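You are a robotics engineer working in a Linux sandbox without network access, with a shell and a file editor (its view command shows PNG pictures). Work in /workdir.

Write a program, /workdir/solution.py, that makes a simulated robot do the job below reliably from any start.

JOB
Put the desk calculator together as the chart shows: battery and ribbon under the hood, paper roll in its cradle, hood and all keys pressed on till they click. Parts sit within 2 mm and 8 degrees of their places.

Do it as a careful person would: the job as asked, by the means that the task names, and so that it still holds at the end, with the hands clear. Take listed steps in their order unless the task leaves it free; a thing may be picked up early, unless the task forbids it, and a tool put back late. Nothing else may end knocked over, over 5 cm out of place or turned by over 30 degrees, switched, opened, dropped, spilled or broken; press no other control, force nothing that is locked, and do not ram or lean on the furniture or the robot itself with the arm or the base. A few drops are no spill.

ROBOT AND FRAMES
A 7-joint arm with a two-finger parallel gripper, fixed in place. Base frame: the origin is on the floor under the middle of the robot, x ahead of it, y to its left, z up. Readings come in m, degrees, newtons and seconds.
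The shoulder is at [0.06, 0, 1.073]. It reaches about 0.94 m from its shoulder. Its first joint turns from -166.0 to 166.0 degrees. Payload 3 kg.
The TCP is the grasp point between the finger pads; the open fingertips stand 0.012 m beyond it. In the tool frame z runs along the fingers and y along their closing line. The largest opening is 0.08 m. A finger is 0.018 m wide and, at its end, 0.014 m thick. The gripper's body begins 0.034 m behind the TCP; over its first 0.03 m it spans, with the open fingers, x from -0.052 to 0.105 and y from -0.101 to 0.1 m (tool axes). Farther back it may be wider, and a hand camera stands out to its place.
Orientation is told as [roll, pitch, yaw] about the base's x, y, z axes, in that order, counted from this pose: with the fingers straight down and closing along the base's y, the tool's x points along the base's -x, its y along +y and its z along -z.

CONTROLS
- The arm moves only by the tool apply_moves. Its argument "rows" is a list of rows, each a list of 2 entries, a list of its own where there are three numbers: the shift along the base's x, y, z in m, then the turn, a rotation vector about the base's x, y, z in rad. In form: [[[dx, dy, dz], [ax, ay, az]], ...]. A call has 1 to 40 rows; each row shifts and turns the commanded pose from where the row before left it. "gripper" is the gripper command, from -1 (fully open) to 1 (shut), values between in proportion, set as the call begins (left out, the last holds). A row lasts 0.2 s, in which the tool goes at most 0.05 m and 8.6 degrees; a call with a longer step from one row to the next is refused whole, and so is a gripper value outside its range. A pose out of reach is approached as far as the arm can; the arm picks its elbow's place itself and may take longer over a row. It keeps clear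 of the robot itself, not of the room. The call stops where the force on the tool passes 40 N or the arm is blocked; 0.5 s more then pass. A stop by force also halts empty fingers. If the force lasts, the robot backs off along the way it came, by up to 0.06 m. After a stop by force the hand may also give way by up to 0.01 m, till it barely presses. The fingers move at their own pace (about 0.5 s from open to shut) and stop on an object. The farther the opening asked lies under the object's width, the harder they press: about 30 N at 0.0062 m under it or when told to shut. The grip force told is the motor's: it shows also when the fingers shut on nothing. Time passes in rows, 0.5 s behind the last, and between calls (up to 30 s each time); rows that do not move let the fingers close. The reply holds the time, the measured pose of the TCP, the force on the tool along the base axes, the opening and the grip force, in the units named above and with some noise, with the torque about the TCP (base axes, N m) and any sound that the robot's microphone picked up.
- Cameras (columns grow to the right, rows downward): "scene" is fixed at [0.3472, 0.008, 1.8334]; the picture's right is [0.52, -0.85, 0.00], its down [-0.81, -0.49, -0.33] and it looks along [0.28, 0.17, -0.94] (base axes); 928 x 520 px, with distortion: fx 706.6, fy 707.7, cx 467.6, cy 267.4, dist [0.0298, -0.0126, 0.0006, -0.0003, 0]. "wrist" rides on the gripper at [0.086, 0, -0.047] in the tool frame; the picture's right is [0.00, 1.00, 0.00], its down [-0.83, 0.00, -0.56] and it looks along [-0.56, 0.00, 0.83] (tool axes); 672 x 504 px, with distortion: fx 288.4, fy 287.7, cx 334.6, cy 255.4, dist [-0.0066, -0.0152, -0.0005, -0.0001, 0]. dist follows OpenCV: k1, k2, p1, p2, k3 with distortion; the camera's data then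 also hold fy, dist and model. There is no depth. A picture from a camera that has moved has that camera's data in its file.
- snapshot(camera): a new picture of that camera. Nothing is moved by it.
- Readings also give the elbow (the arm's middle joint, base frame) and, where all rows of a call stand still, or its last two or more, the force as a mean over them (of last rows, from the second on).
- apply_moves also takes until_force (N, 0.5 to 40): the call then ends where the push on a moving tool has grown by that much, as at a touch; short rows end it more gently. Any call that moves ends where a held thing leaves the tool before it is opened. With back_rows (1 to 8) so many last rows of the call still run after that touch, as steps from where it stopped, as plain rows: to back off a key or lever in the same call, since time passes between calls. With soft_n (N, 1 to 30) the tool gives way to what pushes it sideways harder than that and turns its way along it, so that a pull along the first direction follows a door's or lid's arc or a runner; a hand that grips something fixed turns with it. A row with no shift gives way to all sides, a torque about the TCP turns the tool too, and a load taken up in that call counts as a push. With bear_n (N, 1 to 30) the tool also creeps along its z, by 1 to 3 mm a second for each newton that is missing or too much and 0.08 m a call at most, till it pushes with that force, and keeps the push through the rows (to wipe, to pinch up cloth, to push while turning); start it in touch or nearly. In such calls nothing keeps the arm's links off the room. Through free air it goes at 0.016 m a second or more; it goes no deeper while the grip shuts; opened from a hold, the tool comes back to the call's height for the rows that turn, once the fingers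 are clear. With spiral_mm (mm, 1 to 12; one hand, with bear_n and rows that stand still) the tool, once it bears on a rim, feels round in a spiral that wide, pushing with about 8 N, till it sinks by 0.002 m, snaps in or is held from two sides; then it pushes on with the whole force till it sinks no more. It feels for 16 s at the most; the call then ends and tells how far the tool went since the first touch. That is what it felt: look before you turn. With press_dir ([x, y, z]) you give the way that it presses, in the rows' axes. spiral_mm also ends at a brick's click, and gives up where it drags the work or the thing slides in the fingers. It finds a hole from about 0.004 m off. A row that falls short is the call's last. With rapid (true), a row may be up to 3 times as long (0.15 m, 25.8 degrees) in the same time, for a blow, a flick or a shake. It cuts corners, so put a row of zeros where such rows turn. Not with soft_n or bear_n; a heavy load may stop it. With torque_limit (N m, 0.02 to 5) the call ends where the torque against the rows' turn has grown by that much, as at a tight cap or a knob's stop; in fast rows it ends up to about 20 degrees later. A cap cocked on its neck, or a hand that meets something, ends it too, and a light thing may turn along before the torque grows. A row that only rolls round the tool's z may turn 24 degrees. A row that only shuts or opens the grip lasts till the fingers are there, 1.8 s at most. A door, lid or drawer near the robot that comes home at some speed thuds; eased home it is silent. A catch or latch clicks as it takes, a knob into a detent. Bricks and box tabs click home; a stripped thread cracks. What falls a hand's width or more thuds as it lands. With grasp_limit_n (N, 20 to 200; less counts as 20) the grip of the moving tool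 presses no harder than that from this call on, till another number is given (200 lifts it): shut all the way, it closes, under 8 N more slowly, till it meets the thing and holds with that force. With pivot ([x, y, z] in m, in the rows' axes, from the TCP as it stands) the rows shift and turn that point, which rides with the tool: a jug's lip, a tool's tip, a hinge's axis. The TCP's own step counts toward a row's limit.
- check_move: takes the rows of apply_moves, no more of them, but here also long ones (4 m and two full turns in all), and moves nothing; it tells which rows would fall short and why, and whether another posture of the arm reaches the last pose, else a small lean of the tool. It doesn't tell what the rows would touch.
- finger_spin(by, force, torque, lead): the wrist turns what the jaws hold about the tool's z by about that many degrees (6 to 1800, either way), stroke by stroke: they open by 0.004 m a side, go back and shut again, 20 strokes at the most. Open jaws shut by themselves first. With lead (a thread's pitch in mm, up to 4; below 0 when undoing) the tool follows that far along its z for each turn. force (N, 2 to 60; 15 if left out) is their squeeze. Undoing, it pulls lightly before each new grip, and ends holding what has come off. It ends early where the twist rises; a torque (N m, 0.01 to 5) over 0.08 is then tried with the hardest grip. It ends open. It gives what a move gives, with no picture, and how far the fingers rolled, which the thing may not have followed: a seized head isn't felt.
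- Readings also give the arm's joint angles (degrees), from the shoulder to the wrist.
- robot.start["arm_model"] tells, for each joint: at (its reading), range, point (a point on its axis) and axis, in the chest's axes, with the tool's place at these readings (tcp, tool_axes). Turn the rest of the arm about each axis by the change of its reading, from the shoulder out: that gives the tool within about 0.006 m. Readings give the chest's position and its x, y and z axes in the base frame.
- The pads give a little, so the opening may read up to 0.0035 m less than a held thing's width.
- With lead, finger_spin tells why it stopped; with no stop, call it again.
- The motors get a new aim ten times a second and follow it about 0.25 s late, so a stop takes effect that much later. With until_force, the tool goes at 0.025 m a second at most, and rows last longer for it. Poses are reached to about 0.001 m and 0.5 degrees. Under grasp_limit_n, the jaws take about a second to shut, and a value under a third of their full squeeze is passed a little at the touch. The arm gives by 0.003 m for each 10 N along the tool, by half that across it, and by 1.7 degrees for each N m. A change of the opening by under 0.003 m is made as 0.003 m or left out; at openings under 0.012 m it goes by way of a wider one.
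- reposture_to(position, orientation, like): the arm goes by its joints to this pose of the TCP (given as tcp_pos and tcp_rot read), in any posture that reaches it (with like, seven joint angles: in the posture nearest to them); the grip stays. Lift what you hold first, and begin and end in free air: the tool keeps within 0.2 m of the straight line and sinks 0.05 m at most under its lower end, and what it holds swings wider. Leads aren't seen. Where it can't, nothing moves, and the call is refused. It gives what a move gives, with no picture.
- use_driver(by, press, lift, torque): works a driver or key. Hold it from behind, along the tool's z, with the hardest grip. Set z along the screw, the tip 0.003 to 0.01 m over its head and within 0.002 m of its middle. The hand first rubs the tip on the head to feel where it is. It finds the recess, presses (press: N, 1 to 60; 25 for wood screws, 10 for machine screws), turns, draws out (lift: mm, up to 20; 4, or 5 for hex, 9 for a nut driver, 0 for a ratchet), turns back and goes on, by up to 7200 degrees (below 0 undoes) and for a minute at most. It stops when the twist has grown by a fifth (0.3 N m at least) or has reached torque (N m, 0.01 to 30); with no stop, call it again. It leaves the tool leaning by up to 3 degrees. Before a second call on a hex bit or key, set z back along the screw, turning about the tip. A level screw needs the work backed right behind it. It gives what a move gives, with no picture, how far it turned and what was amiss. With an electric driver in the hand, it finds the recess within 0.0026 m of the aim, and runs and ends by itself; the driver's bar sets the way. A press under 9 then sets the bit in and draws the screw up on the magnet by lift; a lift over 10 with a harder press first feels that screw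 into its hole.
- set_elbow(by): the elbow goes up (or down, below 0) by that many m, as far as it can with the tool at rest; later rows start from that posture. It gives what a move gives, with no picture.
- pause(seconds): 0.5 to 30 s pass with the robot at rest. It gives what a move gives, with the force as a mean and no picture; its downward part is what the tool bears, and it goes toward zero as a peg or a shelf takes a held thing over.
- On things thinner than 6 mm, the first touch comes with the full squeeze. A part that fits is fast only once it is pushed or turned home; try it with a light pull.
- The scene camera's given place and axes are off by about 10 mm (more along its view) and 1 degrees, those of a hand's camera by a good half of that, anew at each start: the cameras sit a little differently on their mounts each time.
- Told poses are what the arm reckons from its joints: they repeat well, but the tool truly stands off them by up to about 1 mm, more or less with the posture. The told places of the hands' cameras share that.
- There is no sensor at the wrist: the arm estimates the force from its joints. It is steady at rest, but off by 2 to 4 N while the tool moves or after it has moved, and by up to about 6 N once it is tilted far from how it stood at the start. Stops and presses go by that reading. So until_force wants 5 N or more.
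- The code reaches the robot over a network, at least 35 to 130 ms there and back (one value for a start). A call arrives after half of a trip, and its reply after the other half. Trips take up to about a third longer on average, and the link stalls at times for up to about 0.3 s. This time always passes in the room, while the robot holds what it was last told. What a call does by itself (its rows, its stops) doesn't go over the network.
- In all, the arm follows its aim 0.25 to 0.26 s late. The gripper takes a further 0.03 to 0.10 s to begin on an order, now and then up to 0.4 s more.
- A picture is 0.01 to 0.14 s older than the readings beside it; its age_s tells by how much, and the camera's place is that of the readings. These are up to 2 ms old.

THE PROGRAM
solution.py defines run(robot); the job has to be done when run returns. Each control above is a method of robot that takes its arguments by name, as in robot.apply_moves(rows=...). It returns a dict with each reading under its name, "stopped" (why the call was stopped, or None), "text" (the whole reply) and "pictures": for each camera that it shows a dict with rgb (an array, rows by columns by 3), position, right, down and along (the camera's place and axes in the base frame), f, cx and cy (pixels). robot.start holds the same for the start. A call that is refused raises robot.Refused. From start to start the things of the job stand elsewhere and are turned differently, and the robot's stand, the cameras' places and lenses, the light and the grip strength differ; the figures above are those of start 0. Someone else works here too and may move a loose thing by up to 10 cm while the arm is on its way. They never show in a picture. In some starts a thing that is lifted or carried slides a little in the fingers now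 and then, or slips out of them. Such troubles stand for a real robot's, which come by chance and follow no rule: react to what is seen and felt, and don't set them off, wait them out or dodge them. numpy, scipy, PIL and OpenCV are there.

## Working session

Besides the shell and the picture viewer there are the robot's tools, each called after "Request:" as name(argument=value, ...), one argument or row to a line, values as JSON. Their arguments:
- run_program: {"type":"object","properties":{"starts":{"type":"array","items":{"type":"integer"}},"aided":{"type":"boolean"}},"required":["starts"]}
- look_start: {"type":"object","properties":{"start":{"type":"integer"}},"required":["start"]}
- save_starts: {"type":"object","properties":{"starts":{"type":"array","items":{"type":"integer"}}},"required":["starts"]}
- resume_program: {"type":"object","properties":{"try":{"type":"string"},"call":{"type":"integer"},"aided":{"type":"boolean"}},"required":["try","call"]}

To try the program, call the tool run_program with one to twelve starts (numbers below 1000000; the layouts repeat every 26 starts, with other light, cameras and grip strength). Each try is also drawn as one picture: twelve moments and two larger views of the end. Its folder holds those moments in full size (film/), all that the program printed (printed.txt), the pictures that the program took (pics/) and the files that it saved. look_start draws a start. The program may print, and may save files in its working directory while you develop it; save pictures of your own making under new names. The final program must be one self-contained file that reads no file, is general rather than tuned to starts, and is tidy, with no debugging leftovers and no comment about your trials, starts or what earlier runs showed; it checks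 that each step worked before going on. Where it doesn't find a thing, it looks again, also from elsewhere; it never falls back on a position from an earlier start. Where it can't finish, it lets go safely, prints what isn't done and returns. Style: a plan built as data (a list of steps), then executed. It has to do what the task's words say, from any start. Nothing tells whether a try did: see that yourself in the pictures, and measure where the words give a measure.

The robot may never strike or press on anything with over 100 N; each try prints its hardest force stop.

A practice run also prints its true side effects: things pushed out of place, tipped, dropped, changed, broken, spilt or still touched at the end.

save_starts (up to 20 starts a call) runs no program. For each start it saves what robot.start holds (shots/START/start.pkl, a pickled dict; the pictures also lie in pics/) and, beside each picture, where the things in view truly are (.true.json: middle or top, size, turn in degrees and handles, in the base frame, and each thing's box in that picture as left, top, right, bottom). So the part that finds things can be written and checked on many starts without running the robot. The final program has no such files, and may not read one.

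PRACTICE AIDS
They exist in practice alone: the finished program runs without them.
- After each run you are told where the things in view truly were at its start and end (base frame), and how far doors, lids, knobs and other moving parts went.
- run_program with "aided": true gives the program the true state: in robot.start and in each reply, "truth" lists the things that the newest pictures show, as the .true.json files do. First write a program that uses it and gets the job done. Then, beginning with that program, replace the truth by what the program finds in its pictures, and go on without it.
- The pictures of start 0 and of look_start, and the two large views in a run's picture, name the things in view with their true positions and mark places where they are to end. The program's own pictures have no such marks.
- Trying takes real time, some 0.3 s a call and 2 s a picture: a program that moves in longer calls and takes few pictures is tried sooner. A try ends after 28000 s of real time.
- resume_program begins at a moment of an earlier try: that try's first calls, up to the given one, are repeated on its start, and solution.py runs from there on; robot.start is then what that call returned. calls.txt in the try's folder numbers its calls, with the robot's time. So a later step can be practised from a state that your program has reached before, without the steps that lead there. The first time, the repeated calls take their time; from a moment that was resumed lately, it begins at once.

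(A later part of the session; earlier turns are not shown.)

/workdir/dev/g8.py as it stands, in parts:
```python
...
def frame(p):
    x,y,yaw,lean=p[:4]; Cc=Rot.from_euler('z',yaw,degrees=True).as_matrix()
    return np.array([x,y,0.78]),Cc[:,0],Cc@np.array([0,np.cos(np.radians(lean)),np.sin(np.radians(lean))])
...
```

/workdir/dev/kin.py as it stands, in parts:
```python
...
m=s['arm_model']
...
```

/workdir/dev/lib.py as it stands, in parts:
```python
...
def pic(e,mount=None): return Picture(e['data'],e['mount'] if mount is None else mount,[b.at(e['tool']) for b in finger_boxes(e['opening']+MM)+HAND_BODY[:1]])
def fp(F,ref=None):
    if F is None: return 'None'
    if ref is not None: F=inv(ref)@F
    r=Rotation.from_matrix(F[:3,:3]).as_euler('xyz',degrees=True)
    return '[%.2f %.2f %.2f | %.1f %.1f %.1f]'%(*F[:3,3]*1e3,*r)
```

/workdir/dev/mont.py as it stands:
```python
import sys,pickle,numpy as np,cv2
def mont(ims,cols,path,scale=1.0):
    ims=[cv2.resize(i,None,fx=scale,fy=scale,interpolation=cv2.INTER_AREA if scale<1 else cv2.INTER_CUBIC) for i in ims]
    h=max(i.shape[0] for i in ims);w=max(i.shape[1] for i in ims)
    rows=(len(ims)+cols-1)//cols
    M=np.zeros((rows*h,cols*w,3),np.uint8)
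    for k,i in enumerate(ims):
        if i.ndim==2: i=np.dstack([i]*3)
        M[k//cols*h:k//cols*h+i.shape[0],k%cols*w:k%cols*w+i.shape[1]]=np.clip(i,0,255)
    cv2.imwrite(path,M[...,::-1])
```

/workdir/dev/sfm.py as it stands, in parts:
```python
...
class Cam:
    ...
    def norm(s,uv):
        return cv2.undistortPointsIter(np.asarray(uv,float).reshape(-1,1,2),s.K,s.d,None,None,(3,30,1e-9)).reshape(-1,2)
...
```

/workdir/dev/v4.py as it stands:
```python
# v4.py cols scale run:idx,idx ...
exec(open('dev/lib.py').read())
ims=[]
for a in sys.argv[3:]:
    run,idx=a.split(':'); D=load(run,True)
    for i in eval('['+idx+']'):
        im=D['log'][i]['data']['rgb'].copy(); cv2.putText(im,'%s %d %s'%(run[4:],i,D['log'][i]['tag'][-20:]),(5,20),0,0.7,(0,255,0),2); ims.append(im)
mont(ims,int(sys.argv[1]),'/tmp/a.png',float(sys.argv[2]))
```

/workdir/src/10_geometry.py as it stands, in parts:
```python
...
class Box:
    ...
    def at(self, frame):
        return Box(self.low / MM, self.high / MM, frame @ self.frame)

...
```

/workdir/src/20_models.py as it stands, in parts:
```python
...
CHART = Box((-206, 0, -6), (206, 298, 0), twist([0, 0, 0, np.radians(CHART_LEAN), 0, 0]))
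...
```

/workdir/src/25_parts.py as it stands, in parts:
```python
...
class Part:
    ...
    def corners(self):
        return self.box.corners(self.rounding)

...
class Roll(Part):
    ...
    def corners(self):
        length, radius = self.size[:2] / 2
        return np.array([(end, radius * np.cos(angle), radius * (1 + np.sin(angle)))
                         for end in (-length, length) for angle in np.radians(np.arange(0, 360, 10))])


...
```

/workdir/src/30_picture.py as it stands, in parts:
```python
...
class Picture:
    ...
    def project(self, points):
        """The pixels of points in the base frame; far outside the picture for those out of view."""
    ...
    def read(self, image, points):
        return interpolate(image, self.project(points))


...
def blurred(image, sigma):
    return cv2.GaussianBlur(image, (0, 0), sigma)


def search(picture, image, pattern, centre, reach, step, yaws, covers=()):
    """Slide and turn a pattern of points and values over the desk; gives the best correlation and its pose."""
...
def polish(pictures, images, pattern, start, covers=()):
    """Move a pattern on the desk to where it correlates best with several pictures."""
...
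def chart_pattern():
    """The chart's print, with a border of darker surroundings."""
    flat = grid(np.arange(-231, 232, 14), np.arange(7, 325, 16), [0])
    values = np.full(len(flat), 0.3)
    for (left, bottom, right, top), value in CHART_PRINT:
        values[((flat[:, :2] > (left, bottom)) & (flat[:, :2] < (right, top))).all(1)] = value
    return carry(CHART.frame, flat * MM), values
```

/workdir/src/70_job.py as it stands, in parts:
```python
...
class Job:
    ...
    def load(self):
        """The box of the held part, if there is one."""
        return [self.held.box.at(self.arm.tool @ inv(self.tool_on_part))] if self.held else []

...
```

```bash
cd /workdir; for s in 25 0; do head -24 runs/019_start$s/dev.txt | cut -c1-170; done; python3 dev/v4.py 4 0.55 019_start25:0,1,2,3 019_start0:0,1,2,3
```

```text
 find_calculator real 0
   #2 t4 n11   [241.40 563.20 1039.20 | 0.0 0.0 72.4] e(0.9 0.0 -0.8) w80.0 F(-0 1 1) q(41 33 4)  
   #3 look 0
     -> fit_calculator ('[-0.08 0.61 -0.03 | -0.0 -0.0 -0.7]', 1.0, 162)
 calibrate real 7
   #4 t6 n5   [-20.51 -40.77 150.01 | -0.0 -0.1 71.8] e(-0.5 -0.8 0.0) w80.0 F(1 1 0) q(44 30 10)  
   #5 look 1
   #6 t9 n13   [-19.92 -39.66 140.51 | 0.0 0.0 -3.5] e(0.1 0.3 0.5) w80.0 F(0 -1 0) q(54 18 82)  
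   #7 look 2
   #8 t11 n9   [-19.84 -39.93 109.61 | 0.4 0.2 41.4] e(0.2 0.1 -0.4) w80.0 F(1 -0 1) q(48 25 40)  
   #9 look 3
     -> fit_mount 0.17
   #10 t14 n7   [-35.72 -87.65 130.70 | 0.2 20.1 71.5] e(0.0 -0.2 0.7) w80.0 F(1 1 0) q(44 31 10)  
   #11 look 4
     -> fit_mount 0.16
   #12 t17 n13   [-20.00 -39.67 140.11 | 0.0 0.1 147.7] e(0.0 0.3 0.1) w80.0 F(0 -0 0) q(32 42 -58)  
   #13 look 5
     -> fit_mount 0.45
   #14 t21 n13   [-20.46 -40.03 149.89 | -0.2 0.1 -138.5] e(-0.5 -0.0 -0.1) w80.0 F(0 0 0) q(22 56 -126)  
   #15 look 6
     -> fit_mount 0.67
   #16 t27 n23   [-19.85 -40.01 120.20 | -0.1 -15.0 71.9] e(0.1 -0.0 0.2) w80.0 F(-0 -1 2) q(48 24 18)  
   #17 look 7
     -> fit_mount 0.69
 find_calculator real 0
   #2 t3 n9   [558.80 222.00 1039.70 | -0.1 0.0 23.8] e(-0.5 0.3 -0.3) w80.1 F(-0 -0 1) q(10 14 1)  
   #3 look 0
     -> fit_calculator ('[1.15 2.97 -6.66 | 0.0 -0.0 -0.6]', 1.0, 162)
 calibrate real 7
   #4 t6 n5   [-20.16 -40.47 150.16 | -0.1 -0.1 68.9] e(-0.2 -0.5 0.2) w80.1 F(0 1 -1) q(11 13 4)  
   #5 look 1
   #6 t9 n12   [-19.88 -40.05 140.66 | -0.0 -0.1 -6.1] e(0.1 -0.1 0.7) w80.1 F(-1 0 1) q(21 4 77)  
   #7 look 2
   #8 t11 n9   [-19.88 -40.06 109.76 | -0.1 0.0 39.0] e(0.1 -0.1 -0.2) w80.1 F(-0 -1 1) q(15 9 34)  
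   #9 look 3
     -> fit_mount 0.16
   #10 t14 n7   [-38.09 -86.57 130.12 | 0.3 19.9 68.9] e(-0.2 0.1 0.1) w80.1 F(1 1 -1) q(10 14 4)  
   #11 look 4
     -> fit_mount 0.15
   #12 t18 n13   [-19.94 -39.80 140.65 | 0.2 0.1 143.3] e(0.1 0.2 0.6) w80.1 F(-0 -1 0) q(2 23 -68)  
   #13 look 5
     -> fit_mount 1.82
   #14 t21 n12   [-19.94 -40.03 149.72 | 0.2 -0.1 -138.6] e(0.1 -0.0 -0.3) w80.1 F(-0 0 1) q(-8 33 -140)  
   #15 look 6
     -> fit_mount 0.55
   #16 t28 n23   [-19.76 -40.22 120.45 | 0.0 -15.0 74.1] e(0.2 -0.2 0.5) w80.1 F(1 -0 1) q(16 8 4)  
   #17 look 7
     -> fit_mount 1.11
```

View /tmp/a.png

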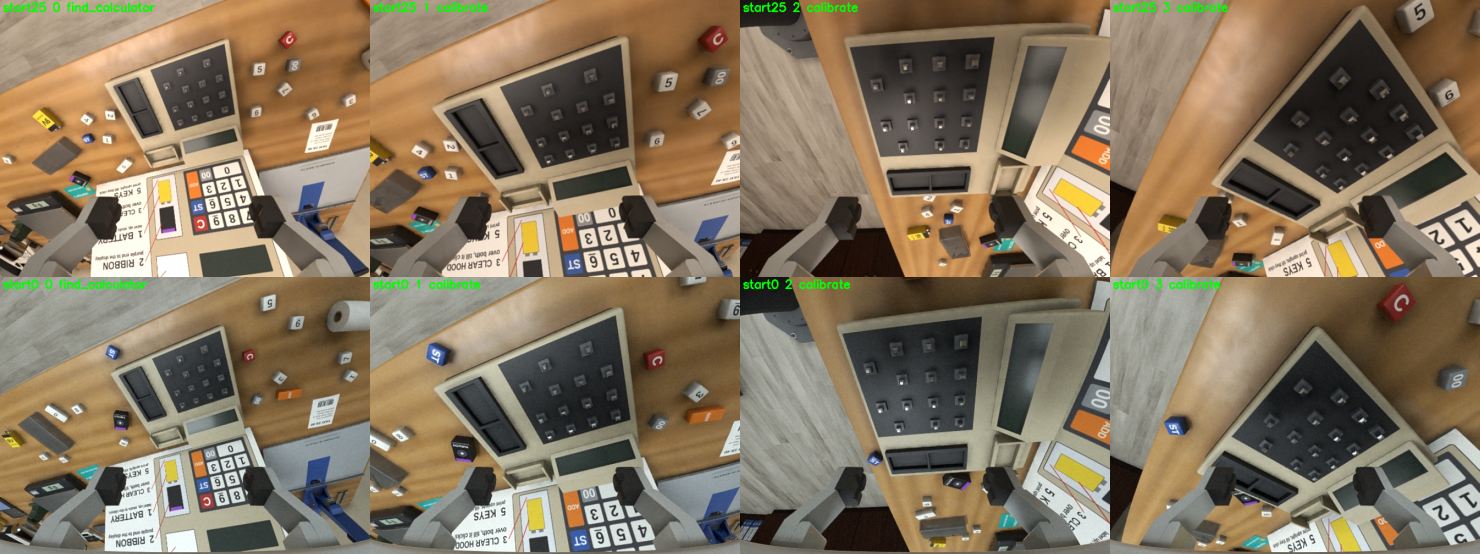

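```bash
cd /workdir; sed -i 's/if not e.*truth.*or/if not e["truth"] or/' /dev/null; cat > dev/m2.py <<'E'
# when did things move (truth)
import pickle,sys,numpy as np
D=pickle.load(open(f'runs/{sys.argv[1]}/log.pkl','rb')); last={}
for i,e in enumerate(D['log']):
    for t in e['truth'] or []:
        n=t['name']; c=np.array(t['centre'])
        if len(sys.argv)>2 and not any(a in n for a in sys.argv[2:]): continue
        if n in last and np.linalg.norm(c-last[n][0])>0.0025: print(last[n][1],'->',i,e['tag'][-40:],n,last[n][0],c,'tilt',t['tilt'])
        last[n]=(c,i)
print({n:v[1] for n,v in last.items()})
E
python3 dev/m2.py 019_start0 subtotal 'desk calc' three; python3 dev/m2.py 019_start24 'desk calc' four six; grep -B3 'fell short' runs/019_start0/dev.txt runs/019_start17/dev.txt | cut -c1-220 | grep '#' | head -14
```

```text
2 -> 3 calibrate desk calculator [0.615 0.247 0.813] [0.645 0.251 0.813] tilt 0
{'desk calculator': 89, 'subtotal keycap': 89, 'three keycap': 89}
110 -> 111 recover/find:4 four keycap [0.715 0.252 0.787] [0.349 0.441 0.832] tilt 24
123 -> 124 install:4/pick:4/approach:4/study:4 desk calculator [0.403 0.46  0.813] [0.403 0.455 0.813] tilt 0
123 -> 124 install:4/pick:4/approach:4/study:4 four keycap [0.349 0.441 0.832] [0.349 0.432 0.828] tilt 0
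133 -> 134 recover/find:6 six keycap [0.558 0.35  0.787] [0.357 0.459 0.828] tilt 48
{'desk calculator': 198, 'four keycap': 198, 'six keycap': 198}
runs/019_start0/dev.txt-   #307 t668 n22   [-99.09 -143.95 37.72 | -27.0 28.4 -143.2] e(36.7 -1.9 7.3) w18.2 F(2 1 1) q(129 -70 -209)  
runs/019_start0/dev.txt-   #308 t669 n2   [-99.02 -143.88 37.72 | -26.9 28.3 -143.3] e(36.8 -1.9 7.3) w18.2 F(2 1 1) q(129 -70 -209)  
runs/019_start0/dev.txt-   #312 t673 n7   [-99.25 -144.79 67.22 | -26.9 29.0 -142.8] e(36.9 -2.9 36.8) w18.2 F(1 -2 -2) q(130 -75 -209)  
runs/019_start0/dev.txt-   #313 t674 n2   [-99.32 -144.72 67.22 | -26.9 29.0 -142.8] e(36.8 -2.9 36.8) w18.2 F(1 -2 -2) q(130 -75 -209)  
runs/019_start17/dev.txt-   #275 t628 n2   [65.81 -38.41 78.64 | 0.1 -0.1 90.0] e(0.4 1.0 6.2) w50.9 F(-5 -1 24) q(48 -16 -21)  
runs/019_start17/dev.txt-   #276 t628 n1   [65.67 -38.26 78.54 | -0.1 -0.3 90.2] e(0.3 1.2 6.1) w50.9 F(-4 -3 35) q(48 -16 -21)  
runs/019_start17/dev.txt-   #277 t630 n2   [65.74 -38.19 78.53 | -0.1 -0.3 90.3] e(0.4 1.2 6.1) w50.9 F(-4 -3 35) q(48 -16 -21)  
runs/019_start17/dev.txt-   #278 t630 n2   [64.61 -40.70 89.64 | -0.3 0.3 90.6] e(-1.1 -2.6 -18.9) w50.9 F(-0 1 -2) q(48 -16 -21)  
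runs/019_start17/dev.txt-   #279 t632 n2   [64.61 -40.70 89.84 | -0.3 0.2 90.5] e(-1.1 -2.6 -18.7) w50.9 F(-0 1 -1) q(48 -16 -21)  
runs/019_start17/dev.txt-   #371 t838 n2   [65.29 -38.72 78.46 | 0.0 -0.2 89.9] e(0.3 1.4 5.4) w50.9 F(-4 -1 23) q(59 -28 -27)  
runs/019_start17/dev.txt-   #372 t839 n1   [65.29 -38.72 78.36 | 0.0 -0.2 89.9] e(0.2 1.4 5.3) w50.9 F(-3 -1 32) q(61 -29 -28)  
runs/019_start17/dev.txt-   #373 t840 n2   [65.29 -38.72 78.36 | -0.1 -0.2 89.9] e(0.3 1.4 5.3) w50.9 F(-3 -1 32) q(61 -29 -28)  
runs/019_start17/dev.txt-   #374 t841 n2   [64.72 -42.21 91.67 | 0.0 0.5 89.9] e(-0.6 -3.6 -16.7) w50.9 F(1 1 -0) q(62 -30 -27)  
runs/019_start17/dev.txt-   #375 t842 n2   [64.72 -42.21 92.07 | 0.0 0.4 89.9] e(-0.6 -3.6 -16.3) w50.9 F(1 1 -0) q(62 -30 -27)  sed: couldn't edit /dev/null: not a regular file
```

```bash
cd /workdir; for s in 16 17; do grep -v '^   #.* t[0-9]' runs/019_start$s/dev.txt | awk '/DROPPED (hood|battery)/{f=1} f' | grep -v notice | cut -c1-220 | head -16; done;  grep -v '^   #.* t[0-9]' runs/019_start24/dev.txt | awk '/DROPPED 4/{f=1} f' | grep -v 'notice\|look' | cut -c1-170 | head -50
```

```text
   DROPPED battery
     TROUBLE install:battery test drop
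 recover real 487
  find:battery real 487
   #131 look 59
   #133 look 60
   #135 look 61
   #137 look 62
   track_down:battery real 514
     -> hunt [('0.65', '[619.55 331.71 836.09 | -173.7 77.2 52.0]'), ('0.57', '[487.92 280.40 838.97 | 179.6 -1.5 19.9]'), ('0.50', '[530.57 231.54 838.42 | -177.0 18.1 133.2]')]
    study:battery real 529
   #139 look 63
   #141 look 64
   #143 look 65
   #145 look 66
     -> hunt [('0.32', '[613.43 309.88 834.55 | 35.9 -81.2 -174.5]'), ('0.28', '[619.85 354.70 848.83 | 89.0 -0.9 15.0]'), ('0.27', '[610.91 311.77 842.12 | 83.5 -9.1 -131.0]')]
   DROPPED hood
     TROUBLE install:hood test drop
 recover real 720
  find:hood real 720
   #217 look 83
   #219 look 84
   #221 look 85
 install:hood real 739
  pick:hood real 739
   approach:hood real 739
     -> plan_grip ('[0.00 27.71 24.62 | 0.0 10.0 -90.0]', 'seat', 63, 41)
   #223 look 86
    find:hood real 746
   #225 look 87
   #227 look 88
   #229 look 89
   DROPPED 4
     TROUBLE install:4 test drop
 recover real 1221
  find:4 real 1221
   track_down:4 real 1244
     -> hunt [('0.99', '[347.76 438.65 825.47 | -20.4 -11.4 -44.6]'), ('0.58', '[514.64 571.52 809.86 | -110.0 6.3 -32.6]'), ('0.57', '[525.01 586.53 815.05 | -179.3 8.1 
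    study:4 real 1252
     -> hunt [('1.00', '[347.65 438.67 825.76 | -21.1 -10.9 -44.7]'), ('0.32', '[325.53 460.94 843.48 | 80.1 1.1 -15.2]'), ('0.29', '[361.08 449.52 858.48 | -169.0 2.1 19
     -> study (True, '[347.76 438.65 825.47 | -20.4 -11.4 -44.6]', '[347.65 438.67 825.76 | -21.1 -10.9 -44.7]')
 install:4 real 1284
  pick:4 real 1284
   approach:4 real 1284
    study:4 real 1284
     -> hunt [('1.00', '[347.76 438.52 825.62 | -21.2 -11.5 -44.2]'), ('0.31', '[330.50 424.13 855.25 | -161.4 14.1 11.2]'), ('0.29', '[348.81 425.20 860.12 | -169.6 -11.
     -> study (True, '[347.65 438.67 825.76 | -21.1 -10.9 -44.7]', '[347.76 438.52 825.62 | -21.2 -11.5 -44.2]')
     -> plan_grip ('[-1.43 -0.82 20.96 | 0.0 -10.0 30.0]', 'move', 32, 57)
     -> fit_part ('[0.02 -0.13 -0.02 | -0.1 0.4 -0.4]', 1.0, 0.88)
     TROUBLE pick:4 the fingers missed the 4
     TROUBLE install:4 the fingers missed the 4
 recover real 1346
 install:4 real 1348
  pick:4 real 1348
   approach:4 real 1348
    study:4 real 1348
     -> hunt [('0.92', '[348.68 432.47 821.00 | 1.4 -0.7 -42.9]'), ('0.47', '[328.75 450.69 847.06 | -174.5 -4.3 50.6]'), ('0.35', '[329.58 439.47 841.12 | -40.4 -82.9 -1
     -> study (True, '[347.76 438.52 825.62 | -21.2 -11.5 -44.2]', '[348.68 432.47 821.00 | 1.4 -0.7 -42.9]')
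     TROUBLE plan_grip:4 the hand cannot get at the 4
     TROUBLE approach:4 the hand cannot get at the 4
     TROUBLE pick:4 the hand cannot get at the 4
     TROUBLE install:4 the hand cannot get at the 4
 recover real 1418
 install:4 real 1440
  pick:4 real 1440
   approach:4 real 1440
    study:4 real 1440
     -> hunt [('0.98', '[348.54 432.53 821.05 | -0.0 1.0 -43.0]'), ('0.46', '[331.02 411.70 846.77 | -170.1 -0.1 51.1]'), ('0.42', '[345.62 434.88 824.92 | -89.7 0.8 43.8
     -> study (True, '[348.68 432.47 821.00 | 1.4 -0.7 -42.9]', '[348.54 432.53 821.05 | -0.0 1.0 -43.0]')
     TROUBLE plan_grip:4 the hand cannot get at the 4
     TROUBLE approach:4 the hand cannot get at the 4
     TROUBLE pick:4 the hand cannot get at the 4
     TROUBLE install:4 the hand cannot get at the 4
 recover real 1518
 install:6 real 1542
  pick:6 real 1542
   approach:6 real 1542
     -> plan_grip ('[0.00 0.00 21.10 | 0.0 0.0 90.0]', 'seat', 31, 2)
     -> examine ('6', 0.87, '[-0.16 0.02 0.05 | -0.0 -0.1 0.2]')
     -> examine ('6', 0.84, '[-0.20 0.14 -0.12 | -0.0 -0.0 -0.3]')
     -> pick [0.00 0.28 21.10 | 0.0 0.0 90.0]True
   DROPPED 6
```

```bash
cd /workdir; awk '/DROPPED 4/{f=1} f' runs/019_start24/dev.txt | grep -B7 -m1 'fingers missed' | cut -c1-200; echo; awk '/DROPPED hood/{f=1} f' runs/019_start17/dev.txt | grep -B22 -m1 'fell short' | cut -c1-200; echo; awk '/DROPPED 1/{f=1} f' runs/019_start0/dev.txt | grep -B14 -m1 'fell short' | cut -c1-200; python3 dev/m2.py 019_start17 hood; python3 dev/v4.py 3 0.8 019_start16:68,69 019_start17:83,86 019_start24:122,124
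```

```text
   #450 t854 n37 op32  [-35.86 -35.67 92.05 | -24.5 -8.7 32.9] e(0.2 0.5 -0.4) w32.0 F(-3 1 -0) q(88 -28 76)  
   #451 look 123
     -> fit_part ('[0.02 -0.13 -0.02 | -0.1 0.4 -0.4]', 1.0, 0.88)
   #452 t854 n1   [-33.45 -41.19 80.65 | -24.6 -8.7 32.9] e(0.1 -0.4 0.1) w32.0 F(-2 1 -0) q(87 -28 76)  
   #453 t856 n6  uf [-30.54 -46.22 65.56 | -24.3 -8.7 32.9] e(-0.2 0.7 0.5) w32.0 F(-2 2 3) q(87 -27 76)  
   #454 t857 n1 op0  [-31.11 -45.94 65.76 | -24.2 -8.7 32.9] e(-0.8 1.0 0.7) w0.0 F(-2 4 2) q(87 -27 76)  
   #455 t858 n1 op34  [-28.63 -49.82 68.86 | -24.3 -8.5 33.0] e(1.7 -2.9 3.8) w31.7 F(-6 -5 11) q(87 -27 76)  
     TROUBLE pick:4 the fingers missed the 4

   #263 t611 n4 op63  [-162.44 -70.00 125.69 | -0.0 0.3 78.8] e(-0.0 0.3 0.4) w61.4 F(-1 1 -1) q(68 -14 17)  
   #264 look 103
     -> notice hood:0.98 00:0.96 C:0.99 ADD:0.95 7:0.96 1:0.97 9:0.88 4:0.91
   #265 t614 n5   [-167.16 -95.01 65.27 | -0.2 -0.1 78.8] e(0.2 -0.2 0.1) w61.4 F(0 -0 -1) q(68 -12 17)  
   #266 look 104
     -> examine ('hood', 0.89, '[0.09 0.02 -0.14 | 0.0 -0.0 -0.0]')
     -> examine ('hood', 0.83, '[0.04 1.30 0.02 | 0.1 -0.0 -0.0]')
   #267 t616 n1   [-167.30 -94.63 52.47 | 0.1 0.3 78.9] e(-0.1 0.0 0.5) w61.4 F(0 0 -0) q(67 -11 16)  
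   #268 t618 n8  uf [-166.94 -94.22 25.67 | 0.1 0.3 78.8] e(0.3 0.5 -0.3) w61.4 F(0 -0 -1) q(68 -11 14)  
   #269 t619 n1 op0  [-166.94 -94.22 25.77 | 0.1 0.3 78.4] e(0.2 0.5 -0.2) w50.9 F(0 -1 -1) q(68 -12 14)  
     -> pick [0.00 0.54 24.48 | 0.0 0.0 90.0]True
  insert:hood real 920
   #270 t624 n18   [65.31 -38.83 83.13 | 0.1 -0.1 89.8] e(0.3 0.6 -0.4) w50.9 F(-0 1 -0) q(48 -16 -21)  
   #271 look 105
     -> fit_part ('[-0.38 0.78 -0.25 | -0.2 0.0 -0.0]', 0.78, -0.08)
     -> fit_calculator ('[-0.58 0.07 0.37 | -0.0 -0.0 0.2]', 0.91, 50)
   #272 t625 n1   [65.67 -38.69 78.74 | 0.1 -0.1 89.7] e(0.3 0.7 6.3) w50.9 F(-3 -1 13) q(48 -16 -21)  
   #273 t626 n2   [65.67 -38.69 78.74 | 0.1 -0.1 89.7] e(0.3 0.7 6.2) w50.9 F(-2 -1 12) q(48 -16 -21)  
   #274 t627 n1   [65.74 -38.48 78.64 | 0.1 -0.1 89.9] e(0.4 1.0 6.2) w50.9 F(-6 -1 24) q(48 -16 -21)  
   #275 t628 n2   [65.81 -38.41 78.64 | 0.1 -0.1 90.0] e(0.4 1.0 6.2) w50.9 F(-5 -1 24) q(48 -16 -21)  
   #276 t628 n1   [65.67 -38.26 78.54 | -0.1 -0.3 90.2] e(0.3 1.2 6.1) w50.9 F(-4 -3 35) q(48 -16 -21)  
   #277 t630 n2   [65.74 -38.19 78.53 | -0.1 -0.3 90.3] e(0.4 1.2 6.1) w50.9 F(-4 -3 35) q(48 -16 -21)  
     TROUBLE insert:hood the arm fell short of a pose

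     -> hunt [('0.84', '[546.92 138.36 794.14 | -179.0 -1.0 74.6]'), ('0.32', '[546.46 118.75 803.72 | -76.1 1.3 136.2]'), ('0.18', '[542.28 155.98 840.57 | -178.5 -31.4 44.1]')]
     -> study (True, '[546.90 138.29 793.83 | -179.1 -0.7 74.8]', '[546.92 138.36 794.14 | -179.0 -1.0 74.6]')
     -> plan_grip ('[-3.73 0.00 -4.83 | 180.0 25.0 0.0]', 'tip', 25, 51)
   #302 t656 n19 op25  [16.37 -151.75 49.73 | 0.9 -25.9 121.3] e(-0.4 0.2 -0.4) w24.5 F(-0 0 -1) q(6 8 -116)  
   #303 look 102
     -> fit_part ('[2.12 -0.15 0.47 | -0.2 -1.7 0.5]', 0.86, -0.14)
   #304 t657 n1   [16.67 -151.74 37.43 | 0.9 -25.9 121.4] e(0.2 0.1 0.3) w24.5 F(1 -1 -0) q(6 9 -118)  
   #305 t659 n6  uf [16.06 -151.71 18.63 | 0.9 -25.9 121.4] e(-0.0 0.0 -0.2) w24.5 F(1 0 -1) q(5 10 -122)  
   #306 t660 n1 op0  [15.99 -151.64 18.73 | 0.9 -25.9 121.4] e(-0.1 0.1 -0.1) w18.2 F(1 -0 -1) q(5 10 -122)  
     -> pick [-3.60 0.00 -4.72 | 180.0 25.0 0.0]False
  set_down real 988
     -> free_place ('[453.17 254.61 793.78 | -180.0 70.0 -150.8]', '[450.01 252.84 789.52 | -29.2 90.0 0.0]')
   #307 t668 n22   [-99.09 -143.95 37.72 | -27.0 28.4 -143.2] e(36.7 -1.9 7.3) w18.2 F(2 1 1) q(129 -70 -209)  
   #308 t669 n2   [-99.02 -143.88 37.72 | -26.9 28.3 -143.3] e(36.8 -1.9 7.3) w18.2 F(2 1 1) q(129 -70 -209)  
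     TROUBLE set_down the arm fell short of a pose
{}
```

View /tmp/a.png

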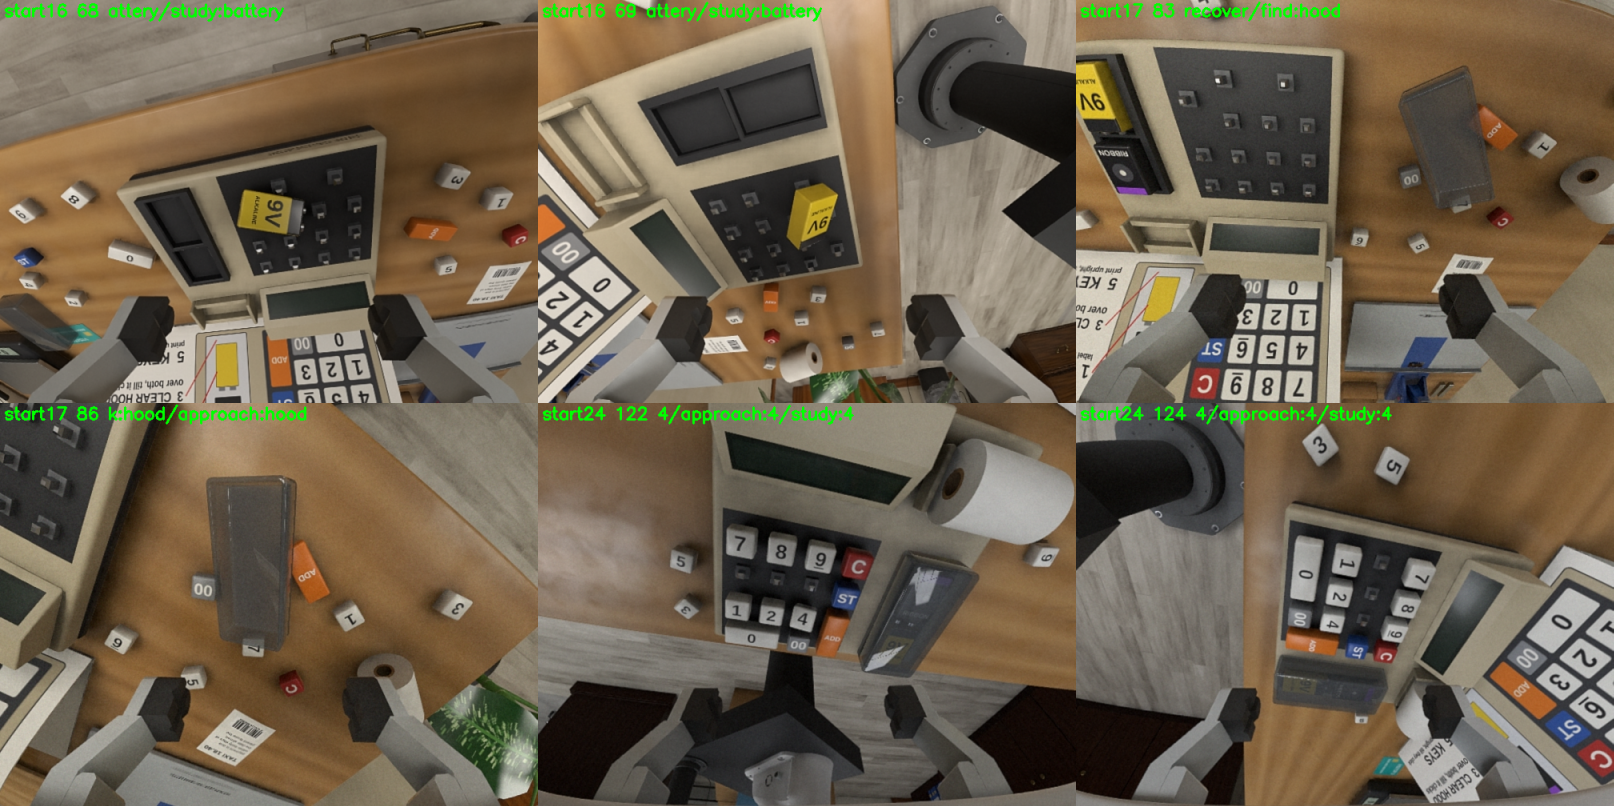

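```bash
cd /workdir; python3 - <<'E'
import glob,re
for f in sorted(glob.glob('runs/01[3-9]*/dev.txt')):
    L=open(f).read().split('\n')
    for i,l in enumerate(L):
        if l.startswith('   #') and 'left the tool' in l:
            j=i-1
            while not (L[j].startswith('   #') and '[' in L[j]): j-=1
            k=i
            while 'install:' not in L[k] and 'pick:' not in L[k]: k-=1
            g=lambda s: re.search(r'\[([^|]*)\|',s)[1]
            print(f[5:-8],L[k].split()[0] if 'TROUBLE' not in L[k] else '', l.split()[2],re.search(r'row \d+',l)[0],'from',g(L[j]),'at',g(l))
E
grep -l 'slid in' runs/*/printed.txt; grep -v '^   #.* t[0-9]' runs/019_start16/dev.txt | awk '/DROPPED (hood|battery)/{f=1} f' | grep  'hunt\|> study' | cut -c1-220 | sed -n 3,8p;  grep 'real' runs/019_start16/dev.txt | head -12 | cut -c1-100; grep -B12 -m1 'met something' runs/019_start25/dev.txt | cut -c1-200
```

```text
013_start0 pick:5 n12 row 4 from -183.38 -105.19 22.21  at -172.21 -98.79 86.31 
016_start11 pick:C n16 row 14 from -147.56 107.85 21.43  at -166.06 93.95 41.99 
016_start5 pick:hood n18 row 5 from 340.94 -62.64 25.38  at 309.83 -60.31 96.19 
016_start5 pick:1 n27 row 7 from -299.35 -68.00 21.53  at -259.99 -66.02 86.86 
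016_start6 pick:6 n22 row 11 from 266.23 90.79 21.39  at 133.58 37.85 109.10 
016_start6 pick:0 n33 row 15 from 419.44 64.06 21.75  at 216.90 2.92 98.27 
017_start18 pick:hood n23 row 5 from 339.22 -75.76 24.24  at 289.40 -69.05 52.44 
019_start24 pick:00 n7 row 4 from -228.29 -73.32 21.80  at -192.45 -34.32 57.16 
runs/010_start0/printed.txt
runs/013_start0/printed.txt
runs/016_start6/printed.txt
runs/017_start18/printed.txt
runs/019_start25/printed.txt
     -> study (False, '[619.55 331.71 836.09 | -173.7 77.2 52.0]', 'None')
     -> hunt [('0.48', '[487.90 280.52 839.25 | -179.3 -0.4 20.6]'), ('0.43', '[485.65 261.68 834.07 | 179.6 9.3 45.2]'), ('0.36', '[469.68 267.46 850.24 | 0.9 80.0 -134.1]')]
     -> study (False, '[487.92 280.40 838.97 | 179.6 -1.5 19.9]', 'None')
     -> hunt [('0.34', '[533.41 230.03 840.11 | 180.0 -5.6 135.0]'), ('0.33', '[528.53 249.91 840.60 | -10.5 -87.9 145.5]'), ('0.30', '[530.04 212.63 847.25 | 161.7 -88.1 -116.5]')]
     -> study (False, '[530.57 231.54 838.42 | -177.0 18.1 133.2]', 'None')
     -> hunt [('0.64', '[442.88 634.24 797.88 | 178.7 5.3 128.9]'), ('0.55', '[483.17 276.90 844.70 | -172.5 -28.3 13.2]'), ('0.53', '[443.43 619.64 798.99 | -177.1 -2.1 39.8]')]
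 find_calculator real 0
 calibrate real 6
 survey real 39
  track_down:hood real 154
   study:hood real 170
   study:hood real 230
   study:hood real 272
  track_down:hood real 367
   study:hood real 383
 install:battery real 447
  pick:battery real 447
   approach:battery real 447
  pick:ribbon real 525
   approach:ribbon real 525
     -> plan_grip ('[4.30 0.00 19.54 | 0.0 35.0 0.0]', 'move', 49, 40)
   #152 t343 n20 op49  [337.69 68.68 120.55 | -0.1 35.0 -147.2] e(0.3 -0.8 0.2) w49.7 F(-1 1 0) q(54 1 -141)  
   #153 look 55
     -> notice ribbon:0.97 8:0.86 ST:0.93
   #154 t345 n5   [337.44 69.42 53.95 | -0.1 35.0 -147.2] e(0.0 0.0 -0.1) w49.7 F(-1 1 -0) q(54 0 -139)  
   #155 look 56
     -> examine ('ribbon', 0.94, '[0.03 -0.01 0.10 | 0.1 0.1 0.1]')
     -> examine ('ribbon', 0.88, '[0.09 -0.01 -0.20 | 0.0 0.0 0.0]')
   #156 t347 n1   [337.15 69.33 41.55 | -0.1 35.0 -147.3] e(-0.2 0.1 0.4) w49.7 F(-0 2 1) q(54 0 -139)  
   #157 t349 n7  uf [337.46 69.53 22.95 | -0.8 35.1 -147.4] e(0.1 0.3 2.8) w49.7 F(-0 -0 1) q(54 0 -139)  TOUCH  7: the force on the tool changed by
     TROUBLE pick:ribbon the fingers met something beside the ribbon
```

```bash
cd /workdir; python3 - <<'E'
import pickle,numpy as np
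s=pickle.load(open('shots/0/start.pkl','rb')); m=s['arm_model']
print(type(m), m.keys() if isinstance(m,dict) else '')
def show(x,d=0):
    if isinstance(x,dict):
        for k,v in x.items():
            if isinstance(v,(list,)) and v and isinstance(v[0],dict):
                for j in v: print(j)
            else: print(k,v)
show(m)
E
cat dev/kin.py | head -50; sed -n '305,309p' runs/019_start0/calls.txt | cut -c1-300; grep -rn check_move dev/*.py | head -3
```

```text
<class 'dict'> dict_keys(['at', 'range', 'point', 'axis', 'slides', 'tcp', 'tool_axes'])
at [-4.78, -23.19, -2.69, 134.34, -1.05, 68.81, -6.7]
range [[-164.0, 164.0], [-99.0, 99.0], [-164.0, 164.0], [6.0, 174.0], [-164.0, 164.0], [-33.0, 179.0], [-209.0, 119.0]]
point [[0.06, 0.0, 0.0], [0.06, 0.0, 0.0], [-0.064, 0.0104, 0.2905], [0.0112, 0.0002, 0.3229], [0.3961, -0.0476, 0.2611], [0.3961, -0.0476, 0.2611], [0.4835, -0.058, 0.1542]]
axis [[0.0, 0.0, 1.0], [0.0833, 0.9965, 0.0], [-0.3924, 0.0328, 0.9192], [0.1261, 0.9918, 0.0184], [0.9259, -0.111, -0.3612], [0.1195, 0.9928, 0.0013], [0.0004, 0.0013, -1.0]]
slides [False, False, False, False, False, False, False]
tcp [0.4836, -0.0578, 0.0542]
tool_axes [[-1.0, 0.0028, -0.0004], [0.0028, 1.0, 0.0013], [0.0004, 0.0013, -1.0]]
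import numpy as np, pickle, json
from scipy.spatial.transform import Rotation as Rot
s=pickle.load(open('shots/0/start.pkl','rb'))
m=s['arm_model']
P=np.array(m['point']);A=np.array(m['axis'])
print('upper',np.linalg.norm(P[3]-P[1]),'fore',np.linalg.norm(P[4]-P[3]),'wrist->tcp',np.array(m['tcp'])-P[5])
for i in range(26):
    d=json.load(open(f'shots/{i}/pics/000_scene.true.json'))
    r=sorted([(round(float(np.hypot(t['centre'][0]-.06,t['centre'][1])),3),t['name'].split()[0]) for t in d['things']])[::-1]
    print(i,[x for x in r if x[0]>0.78])
305 658.8 s apply_moves
306 660.0 s apply_moves
307 668.4 s apply_moves
308 669.4 s apply_moves
309 670.3 s apply_moves
```

```bash
cd /workdir; grep -m8 'hunt\|> study' runs/019_start16/dev.txt | cut -c1-200; grep -A9 -m4 'study:hood' runs/019_start16/dev.txt | grep look | tr -d '\n'; python3 dev/v4.py 3 0.8 019_start16:30,31,55,56 019_start25:55,56
```

```text
     -> hunt [('0.57', '[504.36 281.80 817.85 | -0.4 1.1 -44.2]'), ('0.45', '[532.73 280.83 822.15 | 3.4 3.6 -45.6]'), ('0.42', '[629.97 280.54 820.06 | 0.8 -6.7 -47.4]')]
     -> hunt [('0.29', '[501.07 309.41 816.12 | 0.3 -1.9 -44.5]'), ('0.28', '[489.07 277.51 847.47 | 0.1 0.5 -134.6]'), ('0.27', '[485.06 260.06 820.96 | -0.0 1.1 -134.9]')]
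     -> study (False, '[504.36 281.80 817.85 | -0.4 1.1 -44.2]', 'None')
     -> hunt [('0.30', '[506.94 286.72 819.07 | 0.1 7.0 -44.8]'), ('0.28', '[550.65 263.63 842.27 | -67.9 86.8 -114.9]'), ('0.24', '[515.91 263.12 847.43 | 41.3 88.6 -93.1]')]
     -> study (False, '[532.73 280.83 822.15 | 3.4 3.6 -45.6]', 'None')
     -> hunt [('0.25', '[655.99 254.66 892.69 | 88.5 3.7 -136.6]'), ('0.20', '[641.60 294.48 824.64 | -2.6 -2.2 -132.9]'), ('0.19', '[621.11 278.29 847.55 | -0.7 7.8 -135.3]')]
     -> study (False, '[629.97 280.54 820.06 | 0.8 -6.7 -47.4]', 'None')
     -> hunt [('0.94', '[878.26 114.31 780.40 | 0.0 0.6 -45.1]'), ('0.72', '[830.05 308.13 831.56 | -1.0 89.2 -137.1]'), ('0.71', '[836.11 268.91 788.92 | -0.9 4.9 -134.6]')]
   #63 look 30   #65 look 31   #67 look 32   #69 look 33   #71 look 34   #75 look 35   #77 look 36   #81 look 38   #83 look 39   #85 look 40   #87 look 41   #111 look 53   #115 look 54   #117 look 55
```

View /tmp/a.png

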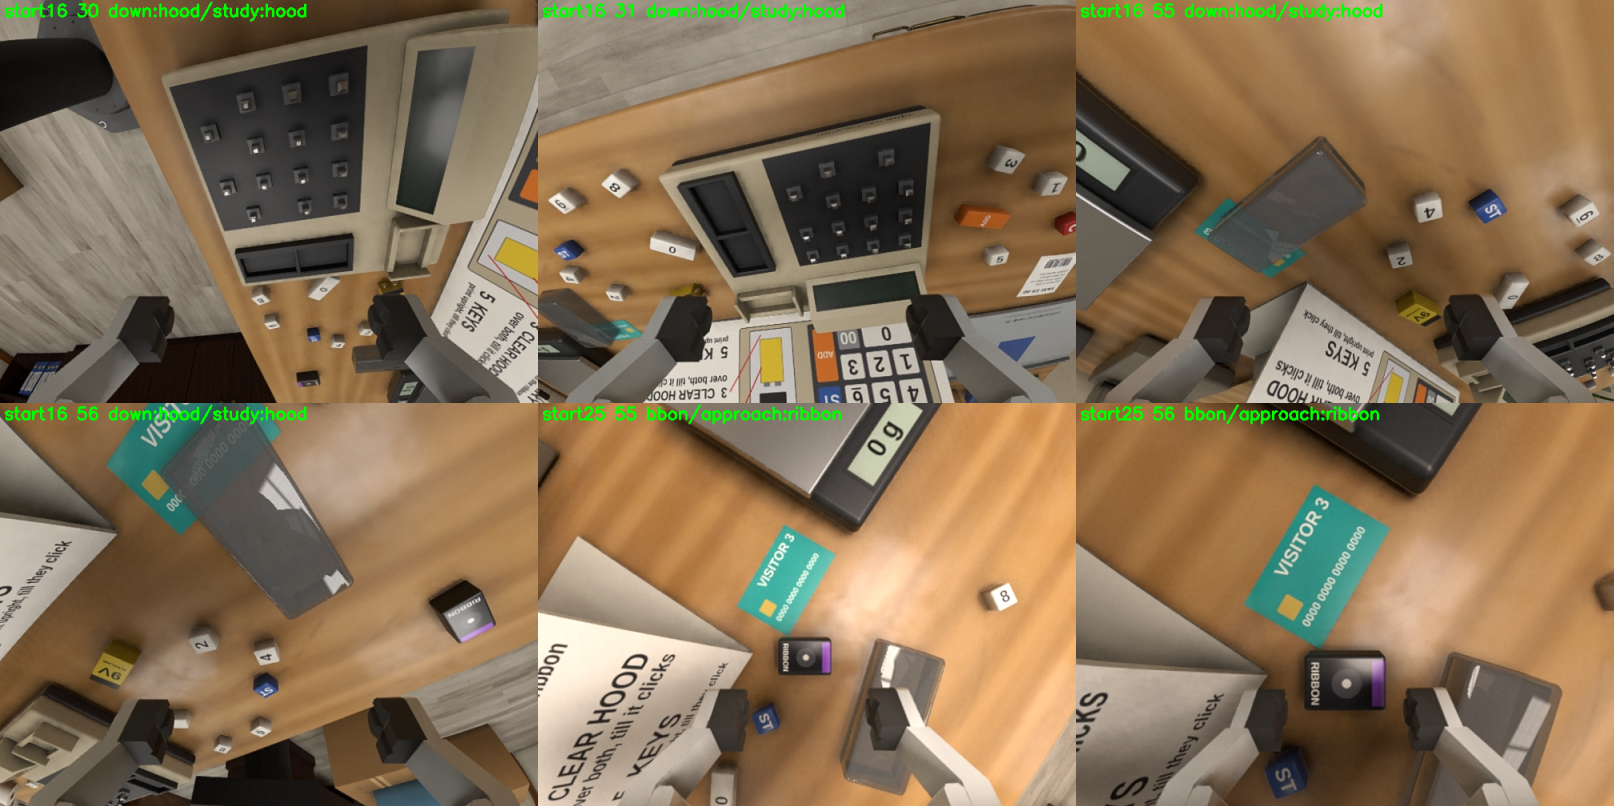

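```bash
cd /workdir; for f in runs/01[6789]*/dev.txt; do echo -n "${f:5:11} "; awk '/ survey real/{f=1} /install:/{exit} f&&/-> notice/{printf "%d ", NF-2}' $f; grep -- '-> calibrate' $f | sed "s/.*'\[\([^]]*\)\]', '\[\([^]]*\)\]')/\1 ;; \2/"; done
```

```text
016_start1/ 18      -> calibrate (array([ 3.690e+00, -1.003e+01, -6.400e+00, -1.000e-02, -2.600e-01,
016_start10 18 473.02 459.56 779.92 | 0.0 0.0 -44.9 ;; 91.37 144.22 0.00 | 0.0 0.0 -1.2
016_start11 18 311.41 559.66 779.89 | 0.0 0.0 -0.1 ;; 90.77 142.19 0.00 | 0.0 0.0 0.0
016_start12 18 474.66 458.94 780.04 | 0.0 0.0 -45.0 ;; 89.47 130.68 0.00 | 0.0 0.0 0.1
016_start14 18 404.23 458.93 780.35 | 0.0 0.0 -45.0 ;; 90.67 171.28 0.00 | 0.0 0.0 1.7
016_start2/ 18 583.17 257.51 779.96 | 0.0 0.0 49.6 ;; 158.06 -78.42 0.00 | 0.0 0.0 -94.6
016_start3/ 18 544.70 459.03 780.39 | 0.0 0.0 -45.0 ;; 99.08 149.61 0.00 | 0.0 0.0 -4.3
016_start4/ 16 18 458.12 545.89 779.45 | 0.0 0.0 -49.7 ;; 112.74 157.80 0.00 | 0.0 0.0 3.2
016_start5/ 18 650.33 211.68 780.35 | 0.0 0.0 -44.9 ;; 90.96 142.52 0.00 | 0.0 0.0 0.8
016_start6/ 18 332.90 387.83 779.86 | 0.0 0.0 -44.8 ;; 80.73 128.42 0.00 | 0.0 0.0 -1.6
016_start7/ 18 616.10 248.05 779.97 | 0.0 0.0 -44.9 ;; 89.10 143.89 0.00 | 0.0 0.0 -1.8
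016_start8/ 18 474.78 459.99 780.17 | 0.0 0.0 -45.0 ;; 95.49 166.98 0.00 | 0.0 0.0 1.5
017_start15 18 616.06 247.09 780.07 | 0.0 0.0 -45.0 ;; 91.50 142.53 0.00 | 0.0 0.0 1.0
017_start16 16 17 17 545.93 317.64 780.44 | 0.0 0.0 -44.9 ;; 93.36 186.97 0.00 | 0.0 0.0 -10.1
017_start17 18 545.97 388.20 780.40 | 0.0 0.0 -45.0 ;; 169.17 126.83 0.00 | 0.0 0.0 1.0
017_start18 18 402.84 530.87 779.46 | 0.0 0.0 -44.7 ;; 109.25 120.00 0.00 | 0.0 0.0 7.7
018_start19 18 615.37 247.01 780.15 | 0.0 0.0 -44.8 ;; 85.21 146.99 0.00 | 0.0 0.0 -0.2
018_start20 18 581.56 282.69 780.40 | 0.0 0.0 -45.0 ;; 109.26 177.81 0.00 | 0.0 0.0 -6.0
018_start21 18 404.49 389.28 779.70 | 0.0 0.0 -44.7 ;; 89.64 139.37 0.00 | 0.0 0.0 -0.8
018_start22 18 616.67 316.35 779.66 | 0.0 0.0 -44.9 ;; 109.70 180.22 0.00 | 0.0 0.0 -10.0
019_start0/ 18 647.01 249.13 779.79 | 0.0 0.0 -47.5 ;; 84.29 143.80 0.00 | 0.0 0.0 0.1
019_start16 16 17 6 5 7 17 6 545.90 317.62 780.46 | 0.0 0.0 -44.9 ;; 93.50 186.57 0.00 | 0.0 0.0 -10.1
019_start17 17 15 17 8 545.93 388.22 780.30 | 0.0 0.0 -45.0 ;; 169.20 126.80 0.00 | 0.0 0.0 1.0
019_start23 17 16 4 4 17 8 310.04 559.13 779.40 | 0.0 0.0 -0.1 ;; 92.08 143.54 0.00 | 0.0 0.0 1.0
019_start24 18 403.16 458.73 779.84 | 0.0 0.0 -45.1 ;; 99.09 156.04 0.00 | 0.0 0.0 -3.6
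019_start25 18 243.81 635.30 780.31 | 0.0 0.0 0.5 ;; 85.93 145.16 0.00 | 0.0 0.0 0.2
```

```bash
cd /workdir; cat > dev/c3.py <<'E'
exec(open('dev/lib.py').read())
def draw(im,P,box,col):
    c=box.corners()
    for i in range(8):
        for j in range(i):
            if bin(i^j).count('1')==1:
                pts=c[i]+(c[j]-c[i])*np.linspace(0,1,40)[:,None]; ok=((pts-P.eye)@P.frame[:3,2])>0.03
                uv=P.project(pts[ok]); 
                if len(uv)>1: cv2.polylines(im,[uv.astype(np.int32)],False,col,1,cv2.LINE_AA)
ims=[]
for run in sys.argv[1:]:
    D=load(run,True); E=[e for e in D['log'] if e['tag']=='calibrate'][-7:]
    P=[pic(e,D['mount']) for e in E]
    sc,ex=polish(P,[blurred(p.rgb[...,2],4) for p in P],chart_pattern(),D['chart'])
    print(run,'%.2f'%sc,fp(ex,D['chart']))
    for k in (0,):
        im=E[k]['data']['rgb'].copy(); draw(im,P[k],CHART.at(D['chart']),(255,0,0)); draw(im,P[k],CHART.at(ex),(0,255,0)); ims.append(im)
mont(ims,3,'/tmp/a.png',0.8)
E
python3 dev/c3.py 019_start25 019_start0 016_start2 017_start16 016_start14 019_start17
```

```text
019_start25 0.44 [36.00 33.98 0.00 | 0.0 0.0 -18.0]
019_start0 0.00 [0.00 0.00 0.00 | 0.0 0.0 -0.0]
016_start2 0.84 [-0.36 -0.63 0.00 | 0.0 0.0 -0.3]
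017_start16 0.70 [0.88 2.40 0.00 | 0.0 0.0 -0.3]
016_start14 0.58 [6.10 -4.72 0.00 | 0.0 0.0 6.4]
019_start17 0.39 [-1.50 3.54 0.00 | 0.0 0.0 17.0]
```

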